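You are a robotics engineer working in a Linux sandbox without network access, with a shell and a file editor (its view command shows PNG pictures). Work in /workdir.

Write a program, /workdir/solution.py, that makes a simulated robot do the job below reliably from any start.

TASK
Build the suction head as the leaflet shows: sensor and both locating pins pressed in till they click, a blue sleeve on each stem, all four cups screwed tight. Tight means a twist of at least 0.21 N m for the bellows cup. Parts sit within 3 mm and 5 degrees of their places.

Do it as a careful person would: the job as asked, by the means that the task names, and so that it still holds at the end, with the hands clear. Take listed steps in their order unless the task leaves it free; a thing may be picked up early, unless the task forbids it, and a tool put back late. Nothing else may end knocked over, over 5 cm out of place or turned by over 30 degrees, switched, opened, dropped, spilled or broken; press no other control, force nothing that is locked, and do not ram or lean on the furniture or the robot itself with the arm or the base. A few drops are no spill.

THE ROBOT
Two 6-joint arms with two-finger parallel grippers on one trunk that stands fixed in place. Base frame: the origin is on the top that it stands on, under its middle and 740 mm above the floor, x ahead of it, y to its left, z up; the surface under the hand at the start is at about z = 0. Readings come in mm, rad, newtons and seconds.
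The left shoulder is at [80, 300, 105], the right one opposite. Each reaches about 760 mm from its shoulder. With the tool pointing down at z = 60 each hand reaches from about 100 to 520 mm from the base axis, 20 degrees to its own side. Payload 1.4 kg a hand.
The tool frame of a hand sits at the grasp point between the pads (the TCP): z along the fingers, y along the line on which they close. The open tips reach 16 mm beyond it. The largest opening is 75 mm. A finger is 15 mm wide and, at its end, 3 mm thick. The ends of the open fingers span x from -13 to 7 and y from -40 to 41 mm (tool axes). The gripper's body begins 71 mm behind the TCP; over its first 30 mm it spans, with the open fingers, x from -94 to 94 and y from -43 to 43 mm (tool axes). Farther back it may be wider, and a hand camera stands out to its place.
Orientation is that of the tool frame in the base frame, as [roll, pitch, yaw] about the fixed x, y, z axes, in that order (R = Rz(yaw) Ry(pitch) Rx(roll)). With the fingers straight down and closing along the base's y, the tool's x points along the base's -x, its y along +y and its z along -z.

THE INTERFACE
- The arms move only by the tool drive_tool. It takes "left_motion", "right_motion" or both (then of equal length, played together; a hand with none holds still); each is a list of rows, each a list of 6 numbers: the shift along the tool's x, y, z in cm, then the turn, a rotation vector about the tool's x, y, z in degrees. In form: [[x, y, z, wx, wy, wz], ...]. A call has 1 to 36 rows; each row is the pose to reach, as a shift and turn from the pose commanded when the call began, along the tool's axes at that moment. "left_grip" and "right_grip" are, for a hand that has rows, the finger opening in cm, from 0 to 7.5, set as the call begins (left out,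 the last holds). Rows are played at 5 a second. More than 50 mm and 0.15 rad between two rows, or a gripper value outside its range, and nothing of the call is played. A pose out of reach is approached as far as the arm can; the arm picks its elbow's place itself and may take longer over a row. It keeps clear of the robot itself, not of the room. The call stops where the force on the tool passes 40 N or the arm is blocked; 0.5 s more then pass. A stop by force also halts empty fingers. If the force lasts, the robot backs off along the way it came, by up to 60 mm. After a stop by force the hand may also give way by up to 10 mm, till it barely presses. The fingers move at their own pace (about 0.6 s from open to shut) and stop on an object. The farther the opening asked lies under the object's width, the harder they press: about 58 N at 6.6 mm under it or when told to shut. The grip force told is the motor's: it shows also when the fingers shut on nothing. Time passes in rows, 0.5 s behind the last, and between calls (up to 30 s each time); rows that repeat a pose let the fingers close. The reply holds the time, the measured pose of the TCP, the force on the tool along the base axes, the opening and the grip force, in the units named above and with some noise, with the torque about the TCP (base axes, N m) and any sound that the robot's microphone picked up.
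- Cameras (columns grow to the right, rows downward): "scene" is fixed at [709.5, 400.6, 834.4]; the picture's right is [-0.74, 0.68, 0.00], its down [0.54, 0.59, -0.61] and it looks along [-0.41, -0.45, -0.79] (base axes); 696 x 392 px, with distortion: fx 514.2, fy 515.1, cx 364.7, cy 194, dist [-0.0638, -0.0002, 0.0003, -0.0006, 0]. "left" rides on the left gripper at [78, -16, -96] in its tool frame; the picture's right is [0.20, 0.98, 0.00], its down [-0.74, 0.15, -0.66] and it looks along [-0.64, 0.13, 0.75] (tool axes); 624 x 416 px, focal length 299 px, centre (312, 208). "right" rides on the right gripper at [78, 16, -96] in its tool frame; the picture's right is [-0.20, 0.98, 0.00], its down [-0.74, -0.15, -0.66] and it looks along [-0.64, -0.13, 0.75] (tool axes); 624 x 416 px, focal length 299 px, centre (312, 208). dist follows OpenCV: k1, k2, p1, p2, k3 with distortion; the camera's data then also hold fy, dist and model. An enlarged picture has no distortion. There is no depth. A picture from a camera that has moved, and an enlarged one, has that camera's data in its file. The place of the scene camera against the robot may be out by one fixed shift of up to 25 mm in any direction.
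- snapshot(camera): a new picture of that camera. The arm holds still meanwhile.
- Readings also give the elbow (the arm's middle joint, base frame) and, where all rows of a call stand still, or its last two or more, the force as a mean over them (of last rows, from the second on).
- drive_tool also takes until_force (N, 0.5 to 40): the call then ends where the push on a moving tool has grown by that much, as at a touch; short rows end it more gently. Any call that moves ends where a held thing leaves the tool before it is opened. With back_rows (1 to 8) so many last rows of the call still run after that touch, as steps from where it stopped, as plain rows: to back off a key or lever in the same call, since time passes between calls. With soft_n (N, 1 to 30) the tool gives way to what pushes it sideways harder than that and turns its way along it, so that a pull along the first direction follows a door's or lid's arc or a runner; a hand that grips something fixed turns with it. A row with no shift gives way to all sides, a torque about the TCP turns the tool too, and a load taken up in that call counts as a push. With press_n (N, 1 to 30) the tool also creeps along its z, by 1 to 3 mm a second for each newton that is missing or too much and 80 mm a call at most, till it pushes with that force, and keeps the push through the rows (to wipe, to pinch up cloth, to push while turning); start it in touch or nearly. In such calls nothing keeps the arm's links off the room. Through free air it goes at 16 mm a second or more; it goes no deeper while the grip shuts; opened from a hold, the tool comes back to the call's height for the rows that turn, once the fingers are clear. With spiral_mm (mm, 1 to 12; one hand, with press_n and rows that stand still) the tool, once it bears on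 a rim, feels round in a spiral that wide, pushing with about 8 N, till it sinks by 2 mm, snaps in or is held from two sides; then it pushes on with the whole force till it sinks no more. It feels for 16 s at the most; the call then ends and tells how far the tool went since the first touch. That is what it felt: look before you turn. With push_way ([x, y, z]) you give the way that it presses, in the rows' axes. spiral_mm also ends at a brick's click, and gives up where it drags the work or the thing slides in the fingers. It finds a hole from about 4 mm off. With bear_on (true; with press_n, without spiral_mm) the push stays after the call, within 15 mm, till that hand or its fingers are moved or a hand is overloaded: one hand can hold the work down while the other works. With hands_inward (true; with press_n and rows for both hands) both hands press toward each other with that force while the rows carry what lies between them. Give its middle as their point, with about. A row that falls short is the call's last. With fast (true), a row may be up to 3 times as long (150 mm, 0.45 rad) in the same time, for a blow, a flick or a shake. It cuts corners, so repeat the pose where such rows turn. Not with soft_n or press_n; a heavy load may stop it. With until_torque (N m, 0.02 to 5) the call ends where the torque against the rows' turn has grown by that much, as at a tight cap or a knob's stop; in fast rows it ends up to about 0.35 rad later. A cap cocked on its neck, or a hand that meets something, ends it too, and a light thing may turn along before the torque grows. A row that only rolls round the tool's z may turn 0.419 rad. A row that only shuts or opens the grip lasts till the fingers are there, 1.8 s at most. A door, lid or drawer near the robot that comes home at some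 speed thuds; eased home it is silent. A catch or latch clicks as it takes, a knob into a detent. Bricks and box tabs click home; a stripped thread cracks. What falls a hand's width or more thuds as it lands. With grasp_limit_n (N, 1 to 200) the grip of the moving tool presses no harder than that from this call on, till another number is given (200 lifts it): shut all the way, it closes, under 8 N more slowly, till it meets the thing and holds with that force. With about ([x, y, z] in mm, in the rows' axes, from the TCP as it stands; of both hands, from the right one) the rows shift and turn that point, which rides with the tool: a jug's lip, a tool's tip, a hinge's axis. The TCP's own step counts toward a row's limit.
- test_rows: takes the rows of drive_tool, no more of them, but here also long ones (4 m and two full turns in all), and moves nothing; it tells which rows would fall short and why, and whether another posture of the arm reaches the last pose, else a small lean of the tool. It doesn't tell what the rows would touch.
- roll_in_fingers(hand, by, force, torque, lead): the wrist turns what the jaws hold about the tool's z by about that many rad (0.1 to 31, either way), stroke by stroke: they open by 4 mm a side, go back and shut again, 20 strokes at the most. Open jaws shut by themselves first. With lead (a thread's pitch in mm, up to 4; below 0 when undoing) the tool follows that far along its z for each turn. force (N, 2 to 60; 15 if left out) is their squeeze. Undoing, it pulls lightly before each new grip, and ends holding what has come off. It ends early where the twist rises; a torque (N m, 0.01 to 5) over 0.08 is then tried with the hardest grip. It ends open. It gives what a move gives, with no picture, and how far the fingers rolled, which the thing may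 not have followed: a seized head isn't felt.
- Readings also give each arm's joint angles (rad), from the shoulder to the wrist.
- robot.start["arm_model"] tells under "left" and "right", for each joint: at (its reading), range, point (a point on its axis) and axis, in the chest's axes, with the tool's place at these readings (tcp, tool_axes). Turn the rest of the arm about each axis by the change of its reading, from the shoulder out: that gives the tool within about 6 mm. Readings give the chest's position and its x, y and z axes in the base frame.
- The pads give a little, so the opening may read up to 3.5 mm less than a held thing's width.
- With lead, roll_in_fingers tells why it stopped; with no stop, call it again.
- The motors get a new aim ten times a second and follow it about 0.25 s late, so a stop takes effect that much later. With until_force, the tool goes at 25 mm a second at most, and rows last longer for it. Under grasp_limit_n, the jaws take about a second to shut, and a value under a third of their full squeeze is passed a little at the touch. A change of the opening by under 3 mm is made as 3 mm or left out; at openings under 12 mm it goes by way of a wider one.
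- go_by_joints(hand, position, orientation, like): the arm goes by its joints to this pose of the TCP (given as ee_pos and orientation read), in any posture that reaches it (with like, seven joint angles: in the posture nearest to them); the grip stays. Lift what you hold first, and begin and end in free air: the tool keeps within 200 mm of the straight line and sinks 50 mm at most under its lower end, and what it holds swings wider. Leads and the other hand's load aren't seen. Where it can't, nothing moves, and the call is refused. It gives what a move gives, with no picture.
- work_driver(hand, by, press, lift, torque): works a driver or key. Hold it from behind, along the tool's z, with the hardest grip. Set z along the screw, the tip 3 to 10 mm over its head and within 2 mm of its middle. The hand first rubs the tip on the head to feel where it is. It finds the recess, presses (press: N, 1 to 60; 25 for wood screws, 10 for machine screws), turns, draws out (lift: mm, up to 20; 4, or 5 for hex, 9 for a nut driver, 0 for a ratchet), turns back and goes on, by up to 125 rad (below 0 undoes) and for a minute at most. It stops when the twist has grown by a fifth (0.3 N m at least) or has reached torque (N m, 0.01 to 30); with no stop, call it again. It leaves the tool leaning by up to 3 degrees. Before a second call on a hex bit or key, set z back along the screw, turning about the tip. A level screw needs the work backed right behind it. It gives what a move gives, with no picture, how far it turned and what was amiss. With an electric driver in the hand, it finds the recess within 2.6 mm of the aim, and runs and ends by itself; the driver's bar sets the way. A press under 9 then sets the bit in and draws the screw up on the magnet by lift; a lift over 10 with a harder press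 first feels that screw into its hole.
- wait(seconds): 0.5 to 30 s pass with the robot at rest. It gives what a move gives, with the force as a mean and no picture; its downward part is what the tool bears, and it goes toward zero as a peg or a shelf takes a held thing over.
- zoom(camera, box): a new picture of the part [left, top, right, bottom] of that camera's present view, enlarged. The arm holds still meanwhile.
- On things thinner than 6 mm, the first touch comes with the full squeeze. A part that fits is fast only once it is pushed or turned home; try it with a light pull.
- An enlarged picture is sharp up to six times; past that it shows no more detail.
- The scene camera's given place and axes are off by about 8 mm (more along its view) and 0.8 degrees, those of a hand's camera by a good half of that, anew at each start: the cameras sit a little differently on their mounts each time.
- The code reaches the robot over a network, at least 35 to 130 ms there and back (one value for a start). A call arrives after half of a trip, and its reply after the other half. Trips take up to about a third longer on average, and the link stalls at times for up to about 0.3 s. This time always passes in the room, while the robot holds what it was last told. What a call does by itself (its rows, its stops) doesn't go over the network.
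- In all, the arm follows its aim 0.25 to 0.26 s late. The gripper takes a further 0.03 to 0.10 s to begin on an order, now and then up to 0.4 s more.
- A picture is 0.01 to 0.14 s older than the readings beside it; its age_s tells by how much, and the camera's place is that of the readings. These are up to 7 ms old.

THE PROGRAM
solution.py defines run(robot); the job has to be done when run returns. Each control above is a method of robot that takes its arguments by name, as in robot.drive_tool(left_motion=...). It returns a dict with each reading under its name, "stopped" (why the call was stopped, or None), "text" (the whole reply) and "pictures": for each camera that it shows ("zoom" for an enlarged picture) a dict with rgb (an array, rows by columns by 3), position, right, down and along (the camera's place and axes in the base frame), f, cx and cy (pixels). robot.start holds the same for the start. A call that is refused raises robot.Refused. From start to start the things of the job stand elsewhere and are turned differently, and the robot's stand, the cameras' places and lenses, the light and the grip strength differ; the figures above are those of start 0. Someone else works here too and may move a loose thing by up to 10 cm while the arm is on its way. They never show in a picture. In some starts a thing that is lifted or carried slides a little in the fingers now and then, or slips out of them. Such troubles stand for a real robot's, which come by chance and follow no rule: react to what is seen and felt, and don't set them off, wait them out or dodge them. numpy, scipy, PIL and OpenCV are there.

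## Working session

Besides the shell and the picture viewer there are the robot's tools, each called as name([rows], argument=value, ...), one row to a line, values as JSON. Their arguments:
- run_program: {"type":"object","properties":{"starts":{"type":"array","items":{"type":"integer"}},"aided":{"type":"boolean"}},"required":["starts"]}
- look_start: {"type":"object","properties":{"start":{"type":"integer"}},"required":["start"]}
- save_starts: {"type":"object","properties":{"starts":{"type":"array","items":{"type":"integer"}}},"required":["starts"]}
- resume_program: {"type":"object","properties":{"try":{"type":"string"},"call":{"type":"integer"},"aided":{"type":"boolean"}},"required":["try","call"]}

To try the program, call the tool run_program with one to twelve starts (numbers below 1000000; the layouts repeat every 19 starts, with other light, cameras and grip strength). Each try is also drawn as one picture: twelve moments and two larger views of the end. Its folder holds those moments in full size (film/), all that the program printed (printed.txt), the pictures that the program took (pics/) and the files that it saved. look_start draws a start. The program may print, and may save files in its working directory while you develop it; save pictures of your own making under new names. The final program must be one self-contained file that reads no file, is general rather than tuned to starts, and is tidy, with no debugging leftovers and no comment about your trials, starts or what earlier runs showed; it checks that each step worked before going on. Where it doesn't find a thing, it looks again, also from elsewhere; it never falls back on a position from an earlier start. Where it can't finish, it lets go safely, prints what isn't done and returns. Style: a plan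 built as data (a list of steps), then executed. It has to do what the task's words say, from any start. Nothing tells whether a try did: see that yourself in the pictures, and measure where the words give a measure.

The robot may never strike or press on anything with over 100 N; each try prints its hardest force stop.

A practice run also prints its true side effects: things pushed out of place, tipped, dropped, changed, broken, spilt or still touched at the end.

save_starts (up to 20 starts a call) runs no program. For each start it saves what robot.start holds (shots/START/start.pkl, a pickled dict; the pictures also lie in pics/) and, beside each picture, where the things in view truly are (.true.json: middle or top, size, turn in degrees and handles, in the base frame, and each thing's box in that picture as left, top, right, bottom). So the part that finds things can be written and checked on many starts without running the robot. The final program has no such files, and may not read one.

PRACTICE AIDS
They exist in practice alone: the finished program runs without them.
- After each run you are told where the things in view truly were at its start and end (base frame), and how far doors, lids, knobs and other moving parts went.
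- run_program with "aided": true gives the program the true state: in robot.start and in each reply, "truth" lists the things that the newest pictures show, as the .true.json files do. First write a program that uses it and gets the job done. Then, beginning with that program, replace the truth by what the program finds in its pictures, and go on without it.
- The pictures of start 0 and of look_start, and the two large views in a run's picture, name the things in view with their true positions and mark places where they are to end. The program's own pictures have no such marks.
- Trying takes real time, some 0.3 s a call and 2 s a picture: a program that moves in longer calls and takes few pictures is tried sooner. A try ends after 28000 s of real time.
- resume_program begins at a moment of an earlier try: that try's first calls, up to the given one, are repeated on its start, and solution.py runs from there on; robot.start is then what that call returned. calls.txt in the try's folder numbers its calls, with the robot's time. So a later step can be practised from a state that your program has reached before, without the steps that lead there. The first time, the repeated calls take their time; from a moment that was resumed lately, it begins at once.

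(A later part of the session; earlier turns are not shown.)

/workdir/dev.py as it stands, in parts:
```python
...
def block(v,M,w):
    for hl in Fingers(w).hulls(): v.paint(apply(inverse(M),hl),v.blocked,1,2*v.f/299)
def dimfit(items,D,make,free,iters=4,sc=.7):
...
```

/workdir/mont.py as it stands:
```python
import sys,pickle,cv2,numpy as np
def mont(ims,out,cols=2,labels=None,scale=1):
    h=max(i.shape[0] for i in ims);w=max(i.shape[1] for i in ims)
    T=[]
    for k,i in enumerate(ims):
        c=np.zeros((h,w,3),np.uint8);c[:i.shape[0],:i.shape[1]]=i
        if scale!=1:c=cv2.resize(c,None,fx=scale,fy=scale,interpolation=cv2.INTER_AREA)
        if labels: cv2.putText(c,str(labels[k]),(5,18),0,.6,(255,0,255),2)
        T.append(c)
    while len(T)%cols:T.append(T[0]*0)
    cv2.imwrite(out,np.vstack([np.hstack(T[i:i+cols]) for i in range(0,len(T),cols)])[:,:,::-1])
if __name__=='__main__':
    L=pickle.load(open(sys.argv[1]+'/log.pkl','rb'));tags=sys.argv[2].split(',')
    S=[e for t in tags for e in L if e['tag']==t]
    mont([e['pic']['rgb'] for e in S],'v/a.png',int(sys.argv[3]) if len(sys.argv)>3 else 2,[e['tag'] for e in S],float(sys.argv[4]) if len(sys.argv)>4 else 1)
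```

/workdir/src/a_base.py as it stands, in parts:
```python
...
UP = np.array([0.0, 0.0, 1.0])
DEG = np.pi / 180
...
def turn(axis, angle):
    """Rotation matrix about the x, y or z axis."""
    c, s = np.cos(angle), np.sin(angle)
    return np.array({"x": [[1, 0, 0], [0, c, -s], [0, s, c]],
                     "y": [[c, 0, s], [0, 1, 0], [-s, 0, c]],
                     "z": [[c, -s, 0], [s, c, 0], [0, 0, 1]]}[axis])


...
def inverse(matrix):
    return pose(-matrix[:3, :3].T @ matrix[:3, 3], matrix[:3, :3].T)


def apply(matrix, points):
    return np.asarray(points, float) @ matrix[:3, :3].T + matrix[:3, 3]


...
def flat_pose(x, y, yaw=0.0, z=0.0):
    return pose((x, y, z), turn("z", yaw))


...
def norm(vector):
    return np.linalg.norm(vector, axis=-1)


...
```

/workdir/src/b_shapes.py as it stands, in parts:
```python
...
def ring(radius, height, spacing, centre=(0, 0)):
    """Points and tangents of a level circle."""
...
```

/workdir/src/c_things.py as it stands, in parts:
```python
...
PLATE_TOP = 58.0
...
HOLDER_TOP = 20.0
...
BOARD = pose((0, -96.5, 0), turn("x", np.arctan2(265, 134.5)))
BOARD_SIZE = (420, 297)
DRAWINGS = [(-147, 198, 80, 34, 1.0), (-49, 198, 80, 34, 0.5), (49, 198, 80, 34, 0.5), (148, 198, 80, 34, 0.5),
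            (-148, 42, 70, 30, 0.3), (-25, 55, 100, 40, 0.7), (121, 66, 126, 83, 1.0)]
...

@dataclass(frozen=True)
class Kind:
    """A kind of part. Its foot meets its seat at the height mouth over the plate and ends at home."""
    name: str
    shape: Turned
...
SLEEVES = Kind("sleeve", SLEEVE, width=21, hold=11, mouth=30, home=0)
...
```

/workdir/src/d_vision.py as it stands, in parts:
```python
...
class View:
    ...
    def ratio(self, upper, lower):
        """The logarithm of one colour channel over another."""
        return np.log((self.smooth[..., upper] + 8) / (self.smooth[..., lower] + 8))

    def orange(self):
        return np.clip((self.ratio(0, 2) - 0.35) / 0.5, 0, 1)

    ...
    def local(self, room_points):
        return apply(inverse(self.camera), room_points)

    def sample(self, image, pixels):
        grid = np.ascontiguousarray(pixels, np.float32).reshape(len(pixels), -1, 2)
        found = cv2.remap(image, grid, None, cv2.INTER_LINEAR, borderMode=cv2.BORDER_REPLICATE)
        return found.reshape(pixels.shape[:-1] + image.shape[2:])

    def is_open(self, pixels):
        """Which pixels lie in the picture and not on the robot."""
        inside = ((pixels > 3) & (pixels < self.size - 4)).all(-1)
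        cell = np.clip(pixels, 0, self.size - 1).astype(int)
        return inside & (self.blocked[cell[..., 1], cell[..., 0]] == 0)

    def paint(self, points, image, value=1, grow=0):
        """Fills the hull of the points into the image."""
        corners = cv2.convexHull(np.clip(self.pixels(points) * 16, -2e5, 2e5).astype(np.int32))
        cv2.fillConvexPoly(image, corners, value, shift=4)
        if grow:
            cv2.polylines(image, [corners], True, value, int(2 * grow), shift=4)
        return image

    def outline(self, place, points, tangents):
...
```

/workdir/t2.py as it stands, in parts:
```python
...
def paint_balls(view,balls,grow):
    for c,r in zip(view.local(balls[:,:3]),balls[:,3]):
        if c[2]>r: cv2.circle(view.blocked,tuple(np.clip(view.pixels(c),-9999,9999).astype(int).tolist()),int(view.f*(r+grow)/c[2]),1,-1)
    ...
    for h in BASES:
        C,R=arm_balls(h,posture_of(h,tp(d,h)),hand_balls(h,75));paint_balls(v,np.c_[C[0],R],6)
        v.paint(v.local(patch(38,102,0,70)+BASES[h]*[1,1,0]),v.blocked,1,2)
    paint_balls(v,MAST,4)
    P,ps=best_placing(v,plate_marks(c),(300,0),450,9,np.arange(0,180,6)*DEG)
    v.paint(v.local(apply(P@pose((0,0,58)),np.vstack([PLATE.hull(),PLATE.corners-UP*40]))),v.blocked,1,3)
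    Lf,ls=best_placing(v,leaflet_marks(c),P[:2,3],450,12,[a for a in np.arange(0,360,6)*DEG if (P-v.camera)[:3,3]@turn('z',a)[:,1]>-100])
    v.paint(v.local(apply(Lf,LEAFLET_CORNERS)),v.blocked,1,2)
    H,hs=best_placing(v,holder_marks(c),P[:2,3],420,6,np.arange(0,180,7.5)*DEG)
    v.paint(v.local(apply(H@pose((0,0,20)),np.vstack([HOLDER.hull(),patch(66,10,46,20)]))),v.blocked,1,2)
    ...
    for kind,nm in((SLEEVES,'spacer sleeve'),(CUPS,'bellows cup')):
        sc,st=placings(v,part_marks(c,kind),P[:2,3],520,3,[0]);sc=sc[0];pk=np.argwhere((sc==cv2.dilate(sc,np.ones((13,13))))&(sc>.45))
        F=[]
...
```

View /workdir/v/a.png

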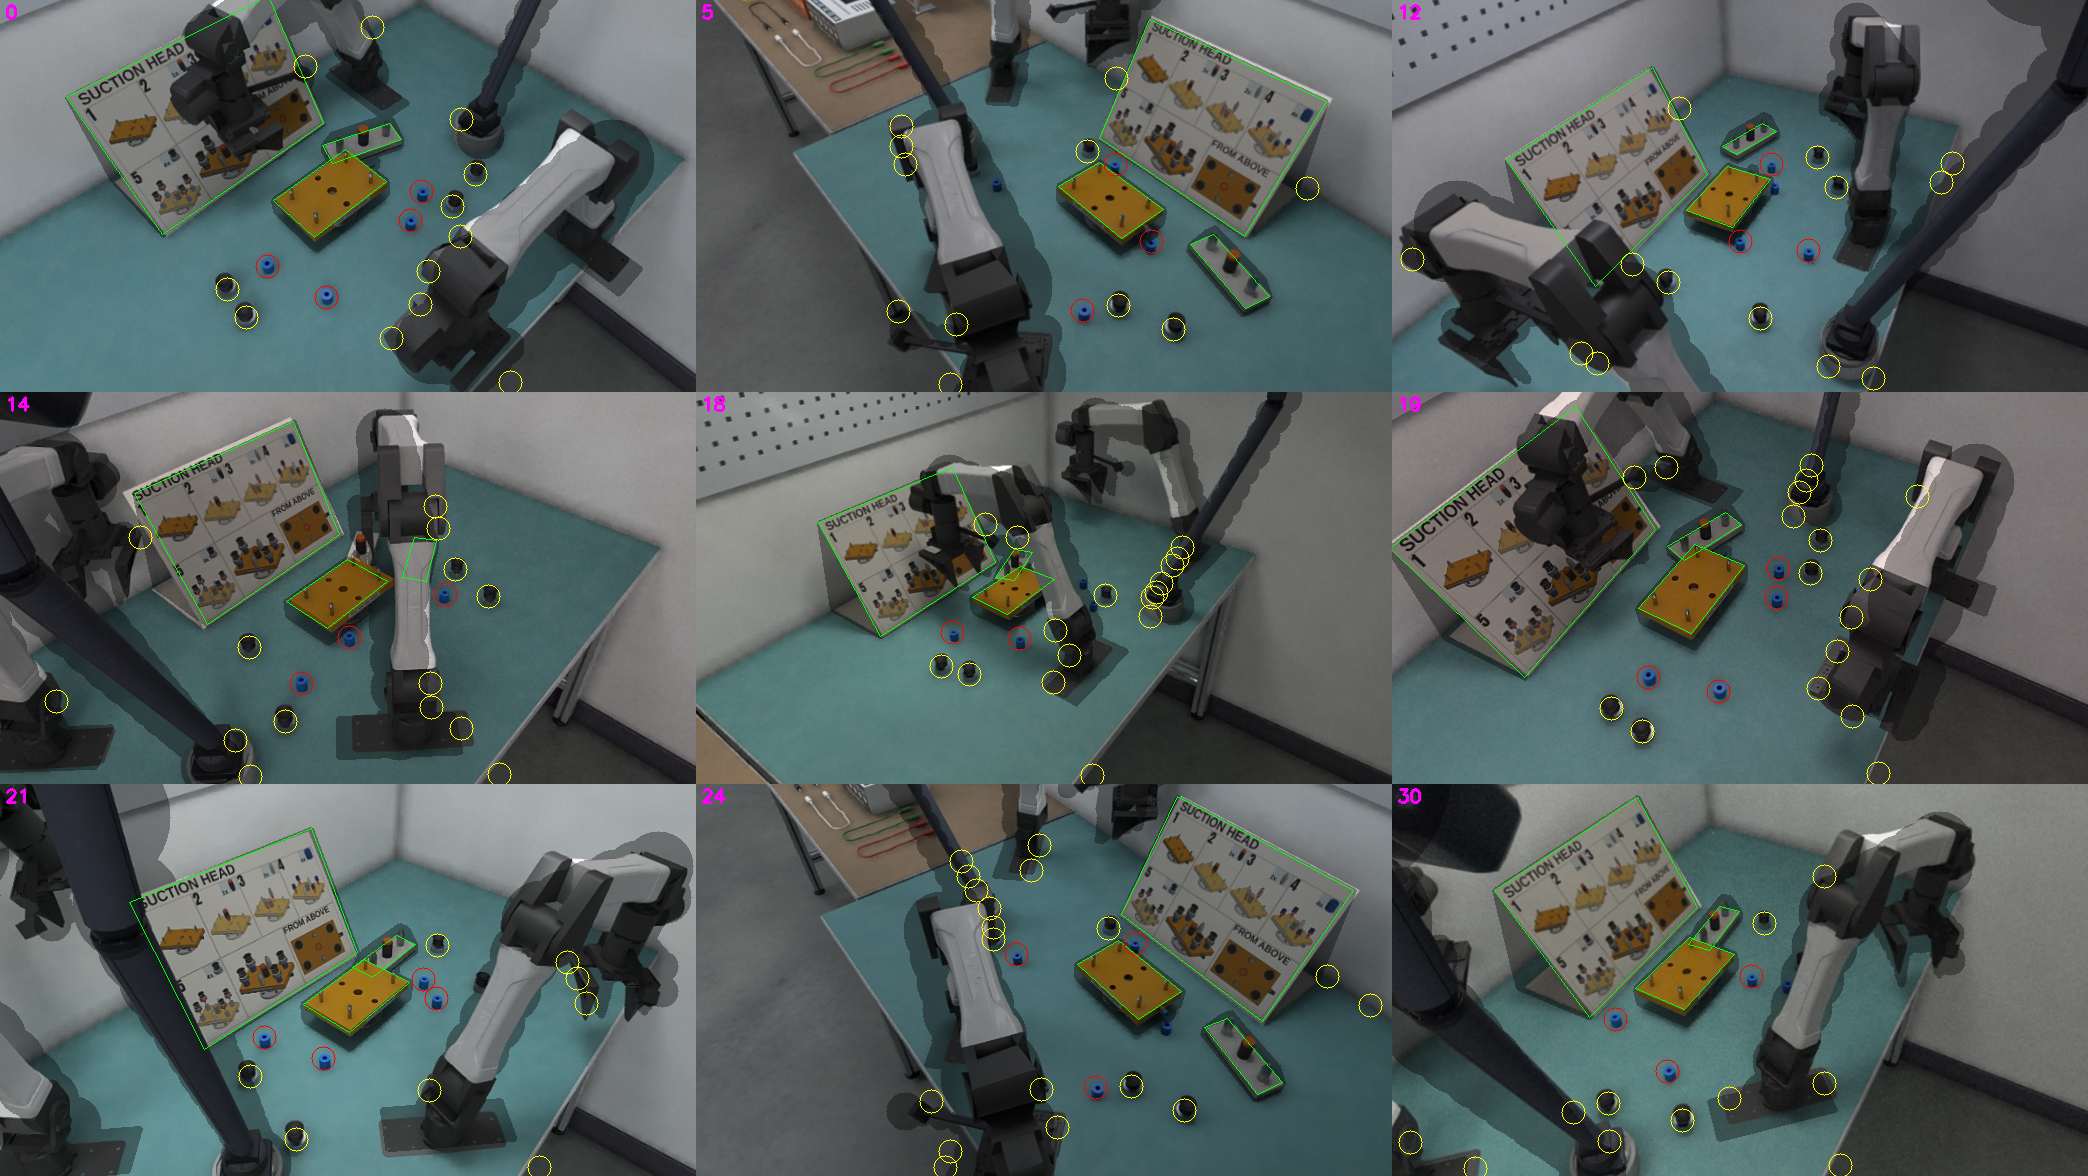

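```bash
cd /workdir && cat > src/f_bench.py <<'E'


# ---------------------------------------------------------------- finding things on the bench

class Colours:
    """How much each pixel of a view looks like the mat and like the things on it, 0 to 1."""

    def __init__(self, view):
        self.view = view
        green, blue, light = view.ratio(1, 0), view.ratio(2, 1), np.log(view.smooth + 8)
        mat = (green > 0.2) & (blue < 0.25)
        mat = mat if mat.mean() > 0.01 else green >= np.median(green)
        green = green / max(np.median(green[mat]), 0.25)
        blue, light = blue - np.median(blue[mat]), light - np.median(light[mat], 0)
        self.blue = np.clip((blue - 0.12) / 0.15, 0, 1) * np.clip(light[..., 2] / 0.2 + 2.5, 0, 1)
        self.mat = np.clip((green - 0.3) / 0.3, 0, 1) * (1 - self.blue)
        self.orange = view.orange()
        plain = (1 - self.mat) * (1 - self.blue) * (1 - self.orange)
        self.pale = plain * np.clip(light[..., 0] / 0.4 - 1, 0, 1)
        self.dark = plain * np.clip(-light[..., 1] / 0.3, 0, 1)

    def shown(self, feature):
        """The feature where nothing known stands in the way, else 0."""
        return feature * (self.view.blocked == 0)

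    # A mark is (feature, points of a thing, weight): what the picture has to show at these points.

    def plate_marks(self):
        return [(self.shown(self.orange - self.pale - self.mat), patch(88, 54, PLATE_TOP, 13), 1.0),
                (self.shown(self.orange), patch(102, 68, PLATE_TOP - 6, 9, rim=True), -0.6)]

    def leaflet_marks(self):
        points = patch(200, 138, 0, 17) + (0, BOARD_HEIGHT / 2, 0)
        tint = sum(depth * ((np.abs(points[:, 0] - u) < width / 2) & (np.abs(points[:, 1] - v) < height / 2))
                   for u, v, width, height, depth in DRAWINGS)
        board, mat = apply(BOARD, points).round(3), self.shown(self.mat)
        return [(self.shown(self.orange), board, 6 * (tint - 0.25)), (mat, board, -2.0),
                (mat, patch(200, 0, 0, 20) + (0, -108, 0), 0.15)]

    def holder_marks(self):
        return [(self.shown(self.pale - self.mat), patch(76, 24, HOLDER_TOP, 9), 1.0),
                (self.shown(self.pale - 0.3 * self.mat), patch(92, 40, HOLDER_TOP - 8, 9, rim=True), -0.8)]

    def part_marks(self, kind):
        if kind is SLEEVES:
            body = np.vstack([ring(7, z, 5)[0] for z in (3, 11, 20)])
            return [(self.shown(self.blue - self.mat), body, 1.0), (self.blue, ring(32, 11, 10)[0], -1.0)]
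        body = np.vstack([ring(r, z, 6)[0] for r, z in ((8, 20), (8, 28), (11, 36), (4, 36))])
        around = np.vstack([ring(r, 22, 12)[0] for r in (36, 44)])
        return [(self.shown(self.dark - self.mat), body, 1.0), (0.3 * self.mat - 3 * self.dark, around, 1.0)]


def patch(half_x, half_y, z, step, rim=False):
    """Points that fill a level rectangle, or only its rim."""
    xs, ys = (np.linspace(-half, half, 1 + int(2 * half / step)) for half in (half_x, half_y))
    return np.array([(x, y, z) for x in xs for y in ys if not rim or abs(x) == half_x or abs(y) == half_y])


def placings(view, marks, middle, span, step, yaws):
    """A thing's scores at the flat poses round the middle, as [yaw, x, y], and the steps in x and y."""
    border = int(max(norm(points[:, :2]).max() for _, points, _ in marks) / step) + 1
    steps = np.arange(-int(span / step) - border, int(span / step) + border + 1) * step
    ground = np.stack(np.meshgrid(middle[0] + steps, middle[1] + steps, 0, indexing="ij"), -1)[:, :, 0]
    size = len(steps) - 2 * border
    scores = np.zeros((len(yaws), size, size), np.float32)
    for feature, points, weight in marks:
        weights = np.broadcast_to(np.float32(weight / len(points)), len(points))
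        for z in np.unique(points[:, 2]):
            level, chosen = view.read(feature, ground + UP * z), points[:, 2] == z
            for score, yaw in zip(scores, yaws):
                cells = np.rint(points[chosen] @ turn("z", yaw).T / step).astype(int) + border
                for (i, j, _), share in zip(cells, weights[chosen]):
                    score += share * level[i:i + size, j:j + size]
    return scores, steps[border:-border]


def best_placing(view, marks, middle, span, step, yaws):
    """The flat pose that scores best, refined on a finer grid, and its score."""
    for _ in range(2):
        scores, steps = placings(view, marks, middle, span, step, yaws)
        k, i, j = np.unravel_index(scores.argmax(), scores.shape)
        middle, yaw = (middle[0] + steps[i], middle[1] + steps[j]), yaws[k]
        span, step, yaws = 2 * step, step / 3, yaw + np.linspace(-6, 6, 9) * DEG
    return flat_pose(*middle, yaw), float(scores.max())


def score_at(view, marks, place):
    return sum(np.mean(view.read(feature, apply(place, points)) * weight) for feature, points, weight in marks)


def peaks(view, marks, middle, span, least):
    """The places of a round thing that score above the least, with their scores, best first."""
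    scores, steps = placings(view, marks, middle, span, 3.0, [0.0])
    scores, found = cv2.GaussianBlur(scores[0], (0, 0), 0.8), []
    while scores.max() > least:
        i, j = np.unravel_index(scores.argmax(), scores.shape)
        found.append((np.array([middle[0] + steps[i], middle[1] + steps[j], 0.0]), float(scores.max())))
        cv2.circle(scores, (int(j), int(i)), 8, 0.0, -1)
    return found
E
python - <<'E'
s=open('/workdir/src/d_vision.py').read()
s=s.replace('''    def is_open(self, pixels):''','''    def read(self, feature, room_points):
        """The feature at the room points; 0 where they are out of view."""
        seen = self.local(room_points)
        pixels = self.pixels(seen)
        inside = ((pixels > 1) & (pixels < self.size - 2)).all(-1) & (seen[..., 2] > 40)
        return self.sample(np.float32(feature), pixels) * inside

    def is_open(self, pixels):''')
s=s.replace('''    def paint(self, points, image, value=1, grow=0):
        """Fills the hull of the points into the image."""
        corners = cv2.convexHull(np.clip(self.pixels(points) * 16, -2e5, 2e5).astype(np.int32))
        cv2.fillConvexPoly(image, corners, value, shift=4)
        if grow:
            cv2.polylines(image, [corners], True, value, int(2 * grow), shift=4)
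        return image
''','''    def block(self, room_points, grow=2.0):
        """Marks what the hull of the points covers, grown by some pixels, as hidden."""
        seen = self.local(room_points)
        if seen[:, 2].max() > 1:
            corners = cv2.convexHull(np.clip(self.pixels(seen) * 16, -2e5, 2e5).astype(np.int32))
            cv2.fillConvexPoly(self.blocked, corners, 1, shift=4)
            cv2.polylines(self.blocked, [corners], True, 1, max(1, int(2 * grow)), shift=4)

    def block_balls(self, balls, grow):
        for centre, radius in zip(self.local(balls[:, :3]), balls[:, 3] + grow):
            pixel = self.pixels(centre)
            if centre[2] > radius and np.abs(pixel).max() < 3000:
                cv2.circle(self.blocked, (int(pixel[0]), int(pixel[1])), int(self.f * radius / centre[2]), 1, -1)
''')
open('/workdir/src/d_vision.py','w').write(s)
s=open('/workdir/src/c_things.py').read()
s=s.replace("BOARD_SIZE = (420, 297)","BOARD_HEIGHT = 297")
s=s.replace('''

@dataclass(frozen=True)
class Kind''','''MAST = np.array([(*point, 30) for point in np.linspace((0, 0, 70), (-148, 0, 555), 14)]
                + [(0, 0, 25, 48), (-148, 0, 610, 36), (-140, 0, 665, 50), (-95, 0, 668, 62)])


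@dataclass(frozen=True)
class Kind''')
open('/workdir/src/c_things.py','w').write(s)
s=open('/workdir/dev.py').read()
s=s.replace("v.paint(apply(inverse(M),hl),v.blocked,1,2*v.f/299)","v.block(apply(v.camera@inverse(M),hl),2*v.f/299)")
open('/workdir/dev.py','w').write(s)
import re
s=open('/workdir/t2.py').read()
s=re.sub(r"v\.paint\(v\.local\((.*)\),v\.blocked,1,(\d)\)",r"v.block(\1,\2)",s)
s=s.replace("paint_balls(v,","v.block_balls(").replace("plate_marks(c)","c.plate_marks()").replace("leaflet_marks(c)","c.leaflet_marks()").replace("holder_marks(c)","c.holder_marks()")
a=s.index("        sc,st=placings");b=s.index("        tr=np")
s=s[:a]+"        F=[(p[:2],w) for p,w in peaks(v,c.part_marks(kind),P[:2,3],520,.4)]\n"+s[b:]
open('/workdir/t2.py','w').write(s)
E
python t2.py
```

```text
0 L [ -5. -23.]-0 0.38 1.25 1.20 1.18 1.15
1  1.24 1.22 1.13 1.05
2  1.23 1.23 1.10
3  1.20 1.18 0.59
4  1.17 1.17 1.11 0.91 0.48!
5  1.23 1.22 0.97 0.61! 0.48!
6  1.18 1.18 1.00 0.52!
7  1.08 1.04 0.80 0.76 0.44!
8  1.19 1.18 0.84 0.54! 0.46! 0.42!
9  1.14 1.13 0.46!
10  1.21 1.18 1.09 1.04 0.41!
11  1.23 1.22 1.04 1.04 0.91!
12  1.22 0.79 0.41
13  1.24 1.23 1.21 0.95 0.45!
14  1.27 1.21 1.18! 1.10! 0.63 0.50 0.48!
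15  1.23 1.22 1.14 1.11 0.42!
16  1.22 1.13 1.07
17  1.23 1.22 1.12 0.97 0.56!
18 L [32.  9.]0 0.26 1.11 1.06 0.82
19 L [  7. -36.]1 0.25 1.27 1.24 1.22 1.17 0.53!
20  1.25 1.24 1.14 1.12
21  1.00 0.85! 0.72 0.62!
22  1.20 1.16
23  1.22 1.18 1.14 0.94 0.49!
24  1.22 1.21 1.02 0.69 0.53! 0.42!
25  1.23 1.21 1.20 1.20 0.50! 0.46!
26  1.22 1.13 1.08 1.02
27  1.21 1.19 1.16 1.14
28  1.24 1.24 1.16 1.11 0.61!
29 L [0. 0.]0 0.43 1.23 1.16 0.96 0.93
30  1.21 0.93 0.87 0.58! 0.46!
31  1.23 1.22 0.94 0.93
32  1.19 1.17 1.16 0.69 0.49!
33  1.22 1.14 1.07 0.95 0.72!
34  1.20 1.12 0.78! 0.71! 0.49! 0.48! 0.40!
35  1.26 1.09 1.07 0.71! 0.68! 0.45!
36  1.16 1.15 0.89 0.42
37 L [26. 27.]-1 0.27 1.15 1.14 0.92! 0.52! 0.41!
```

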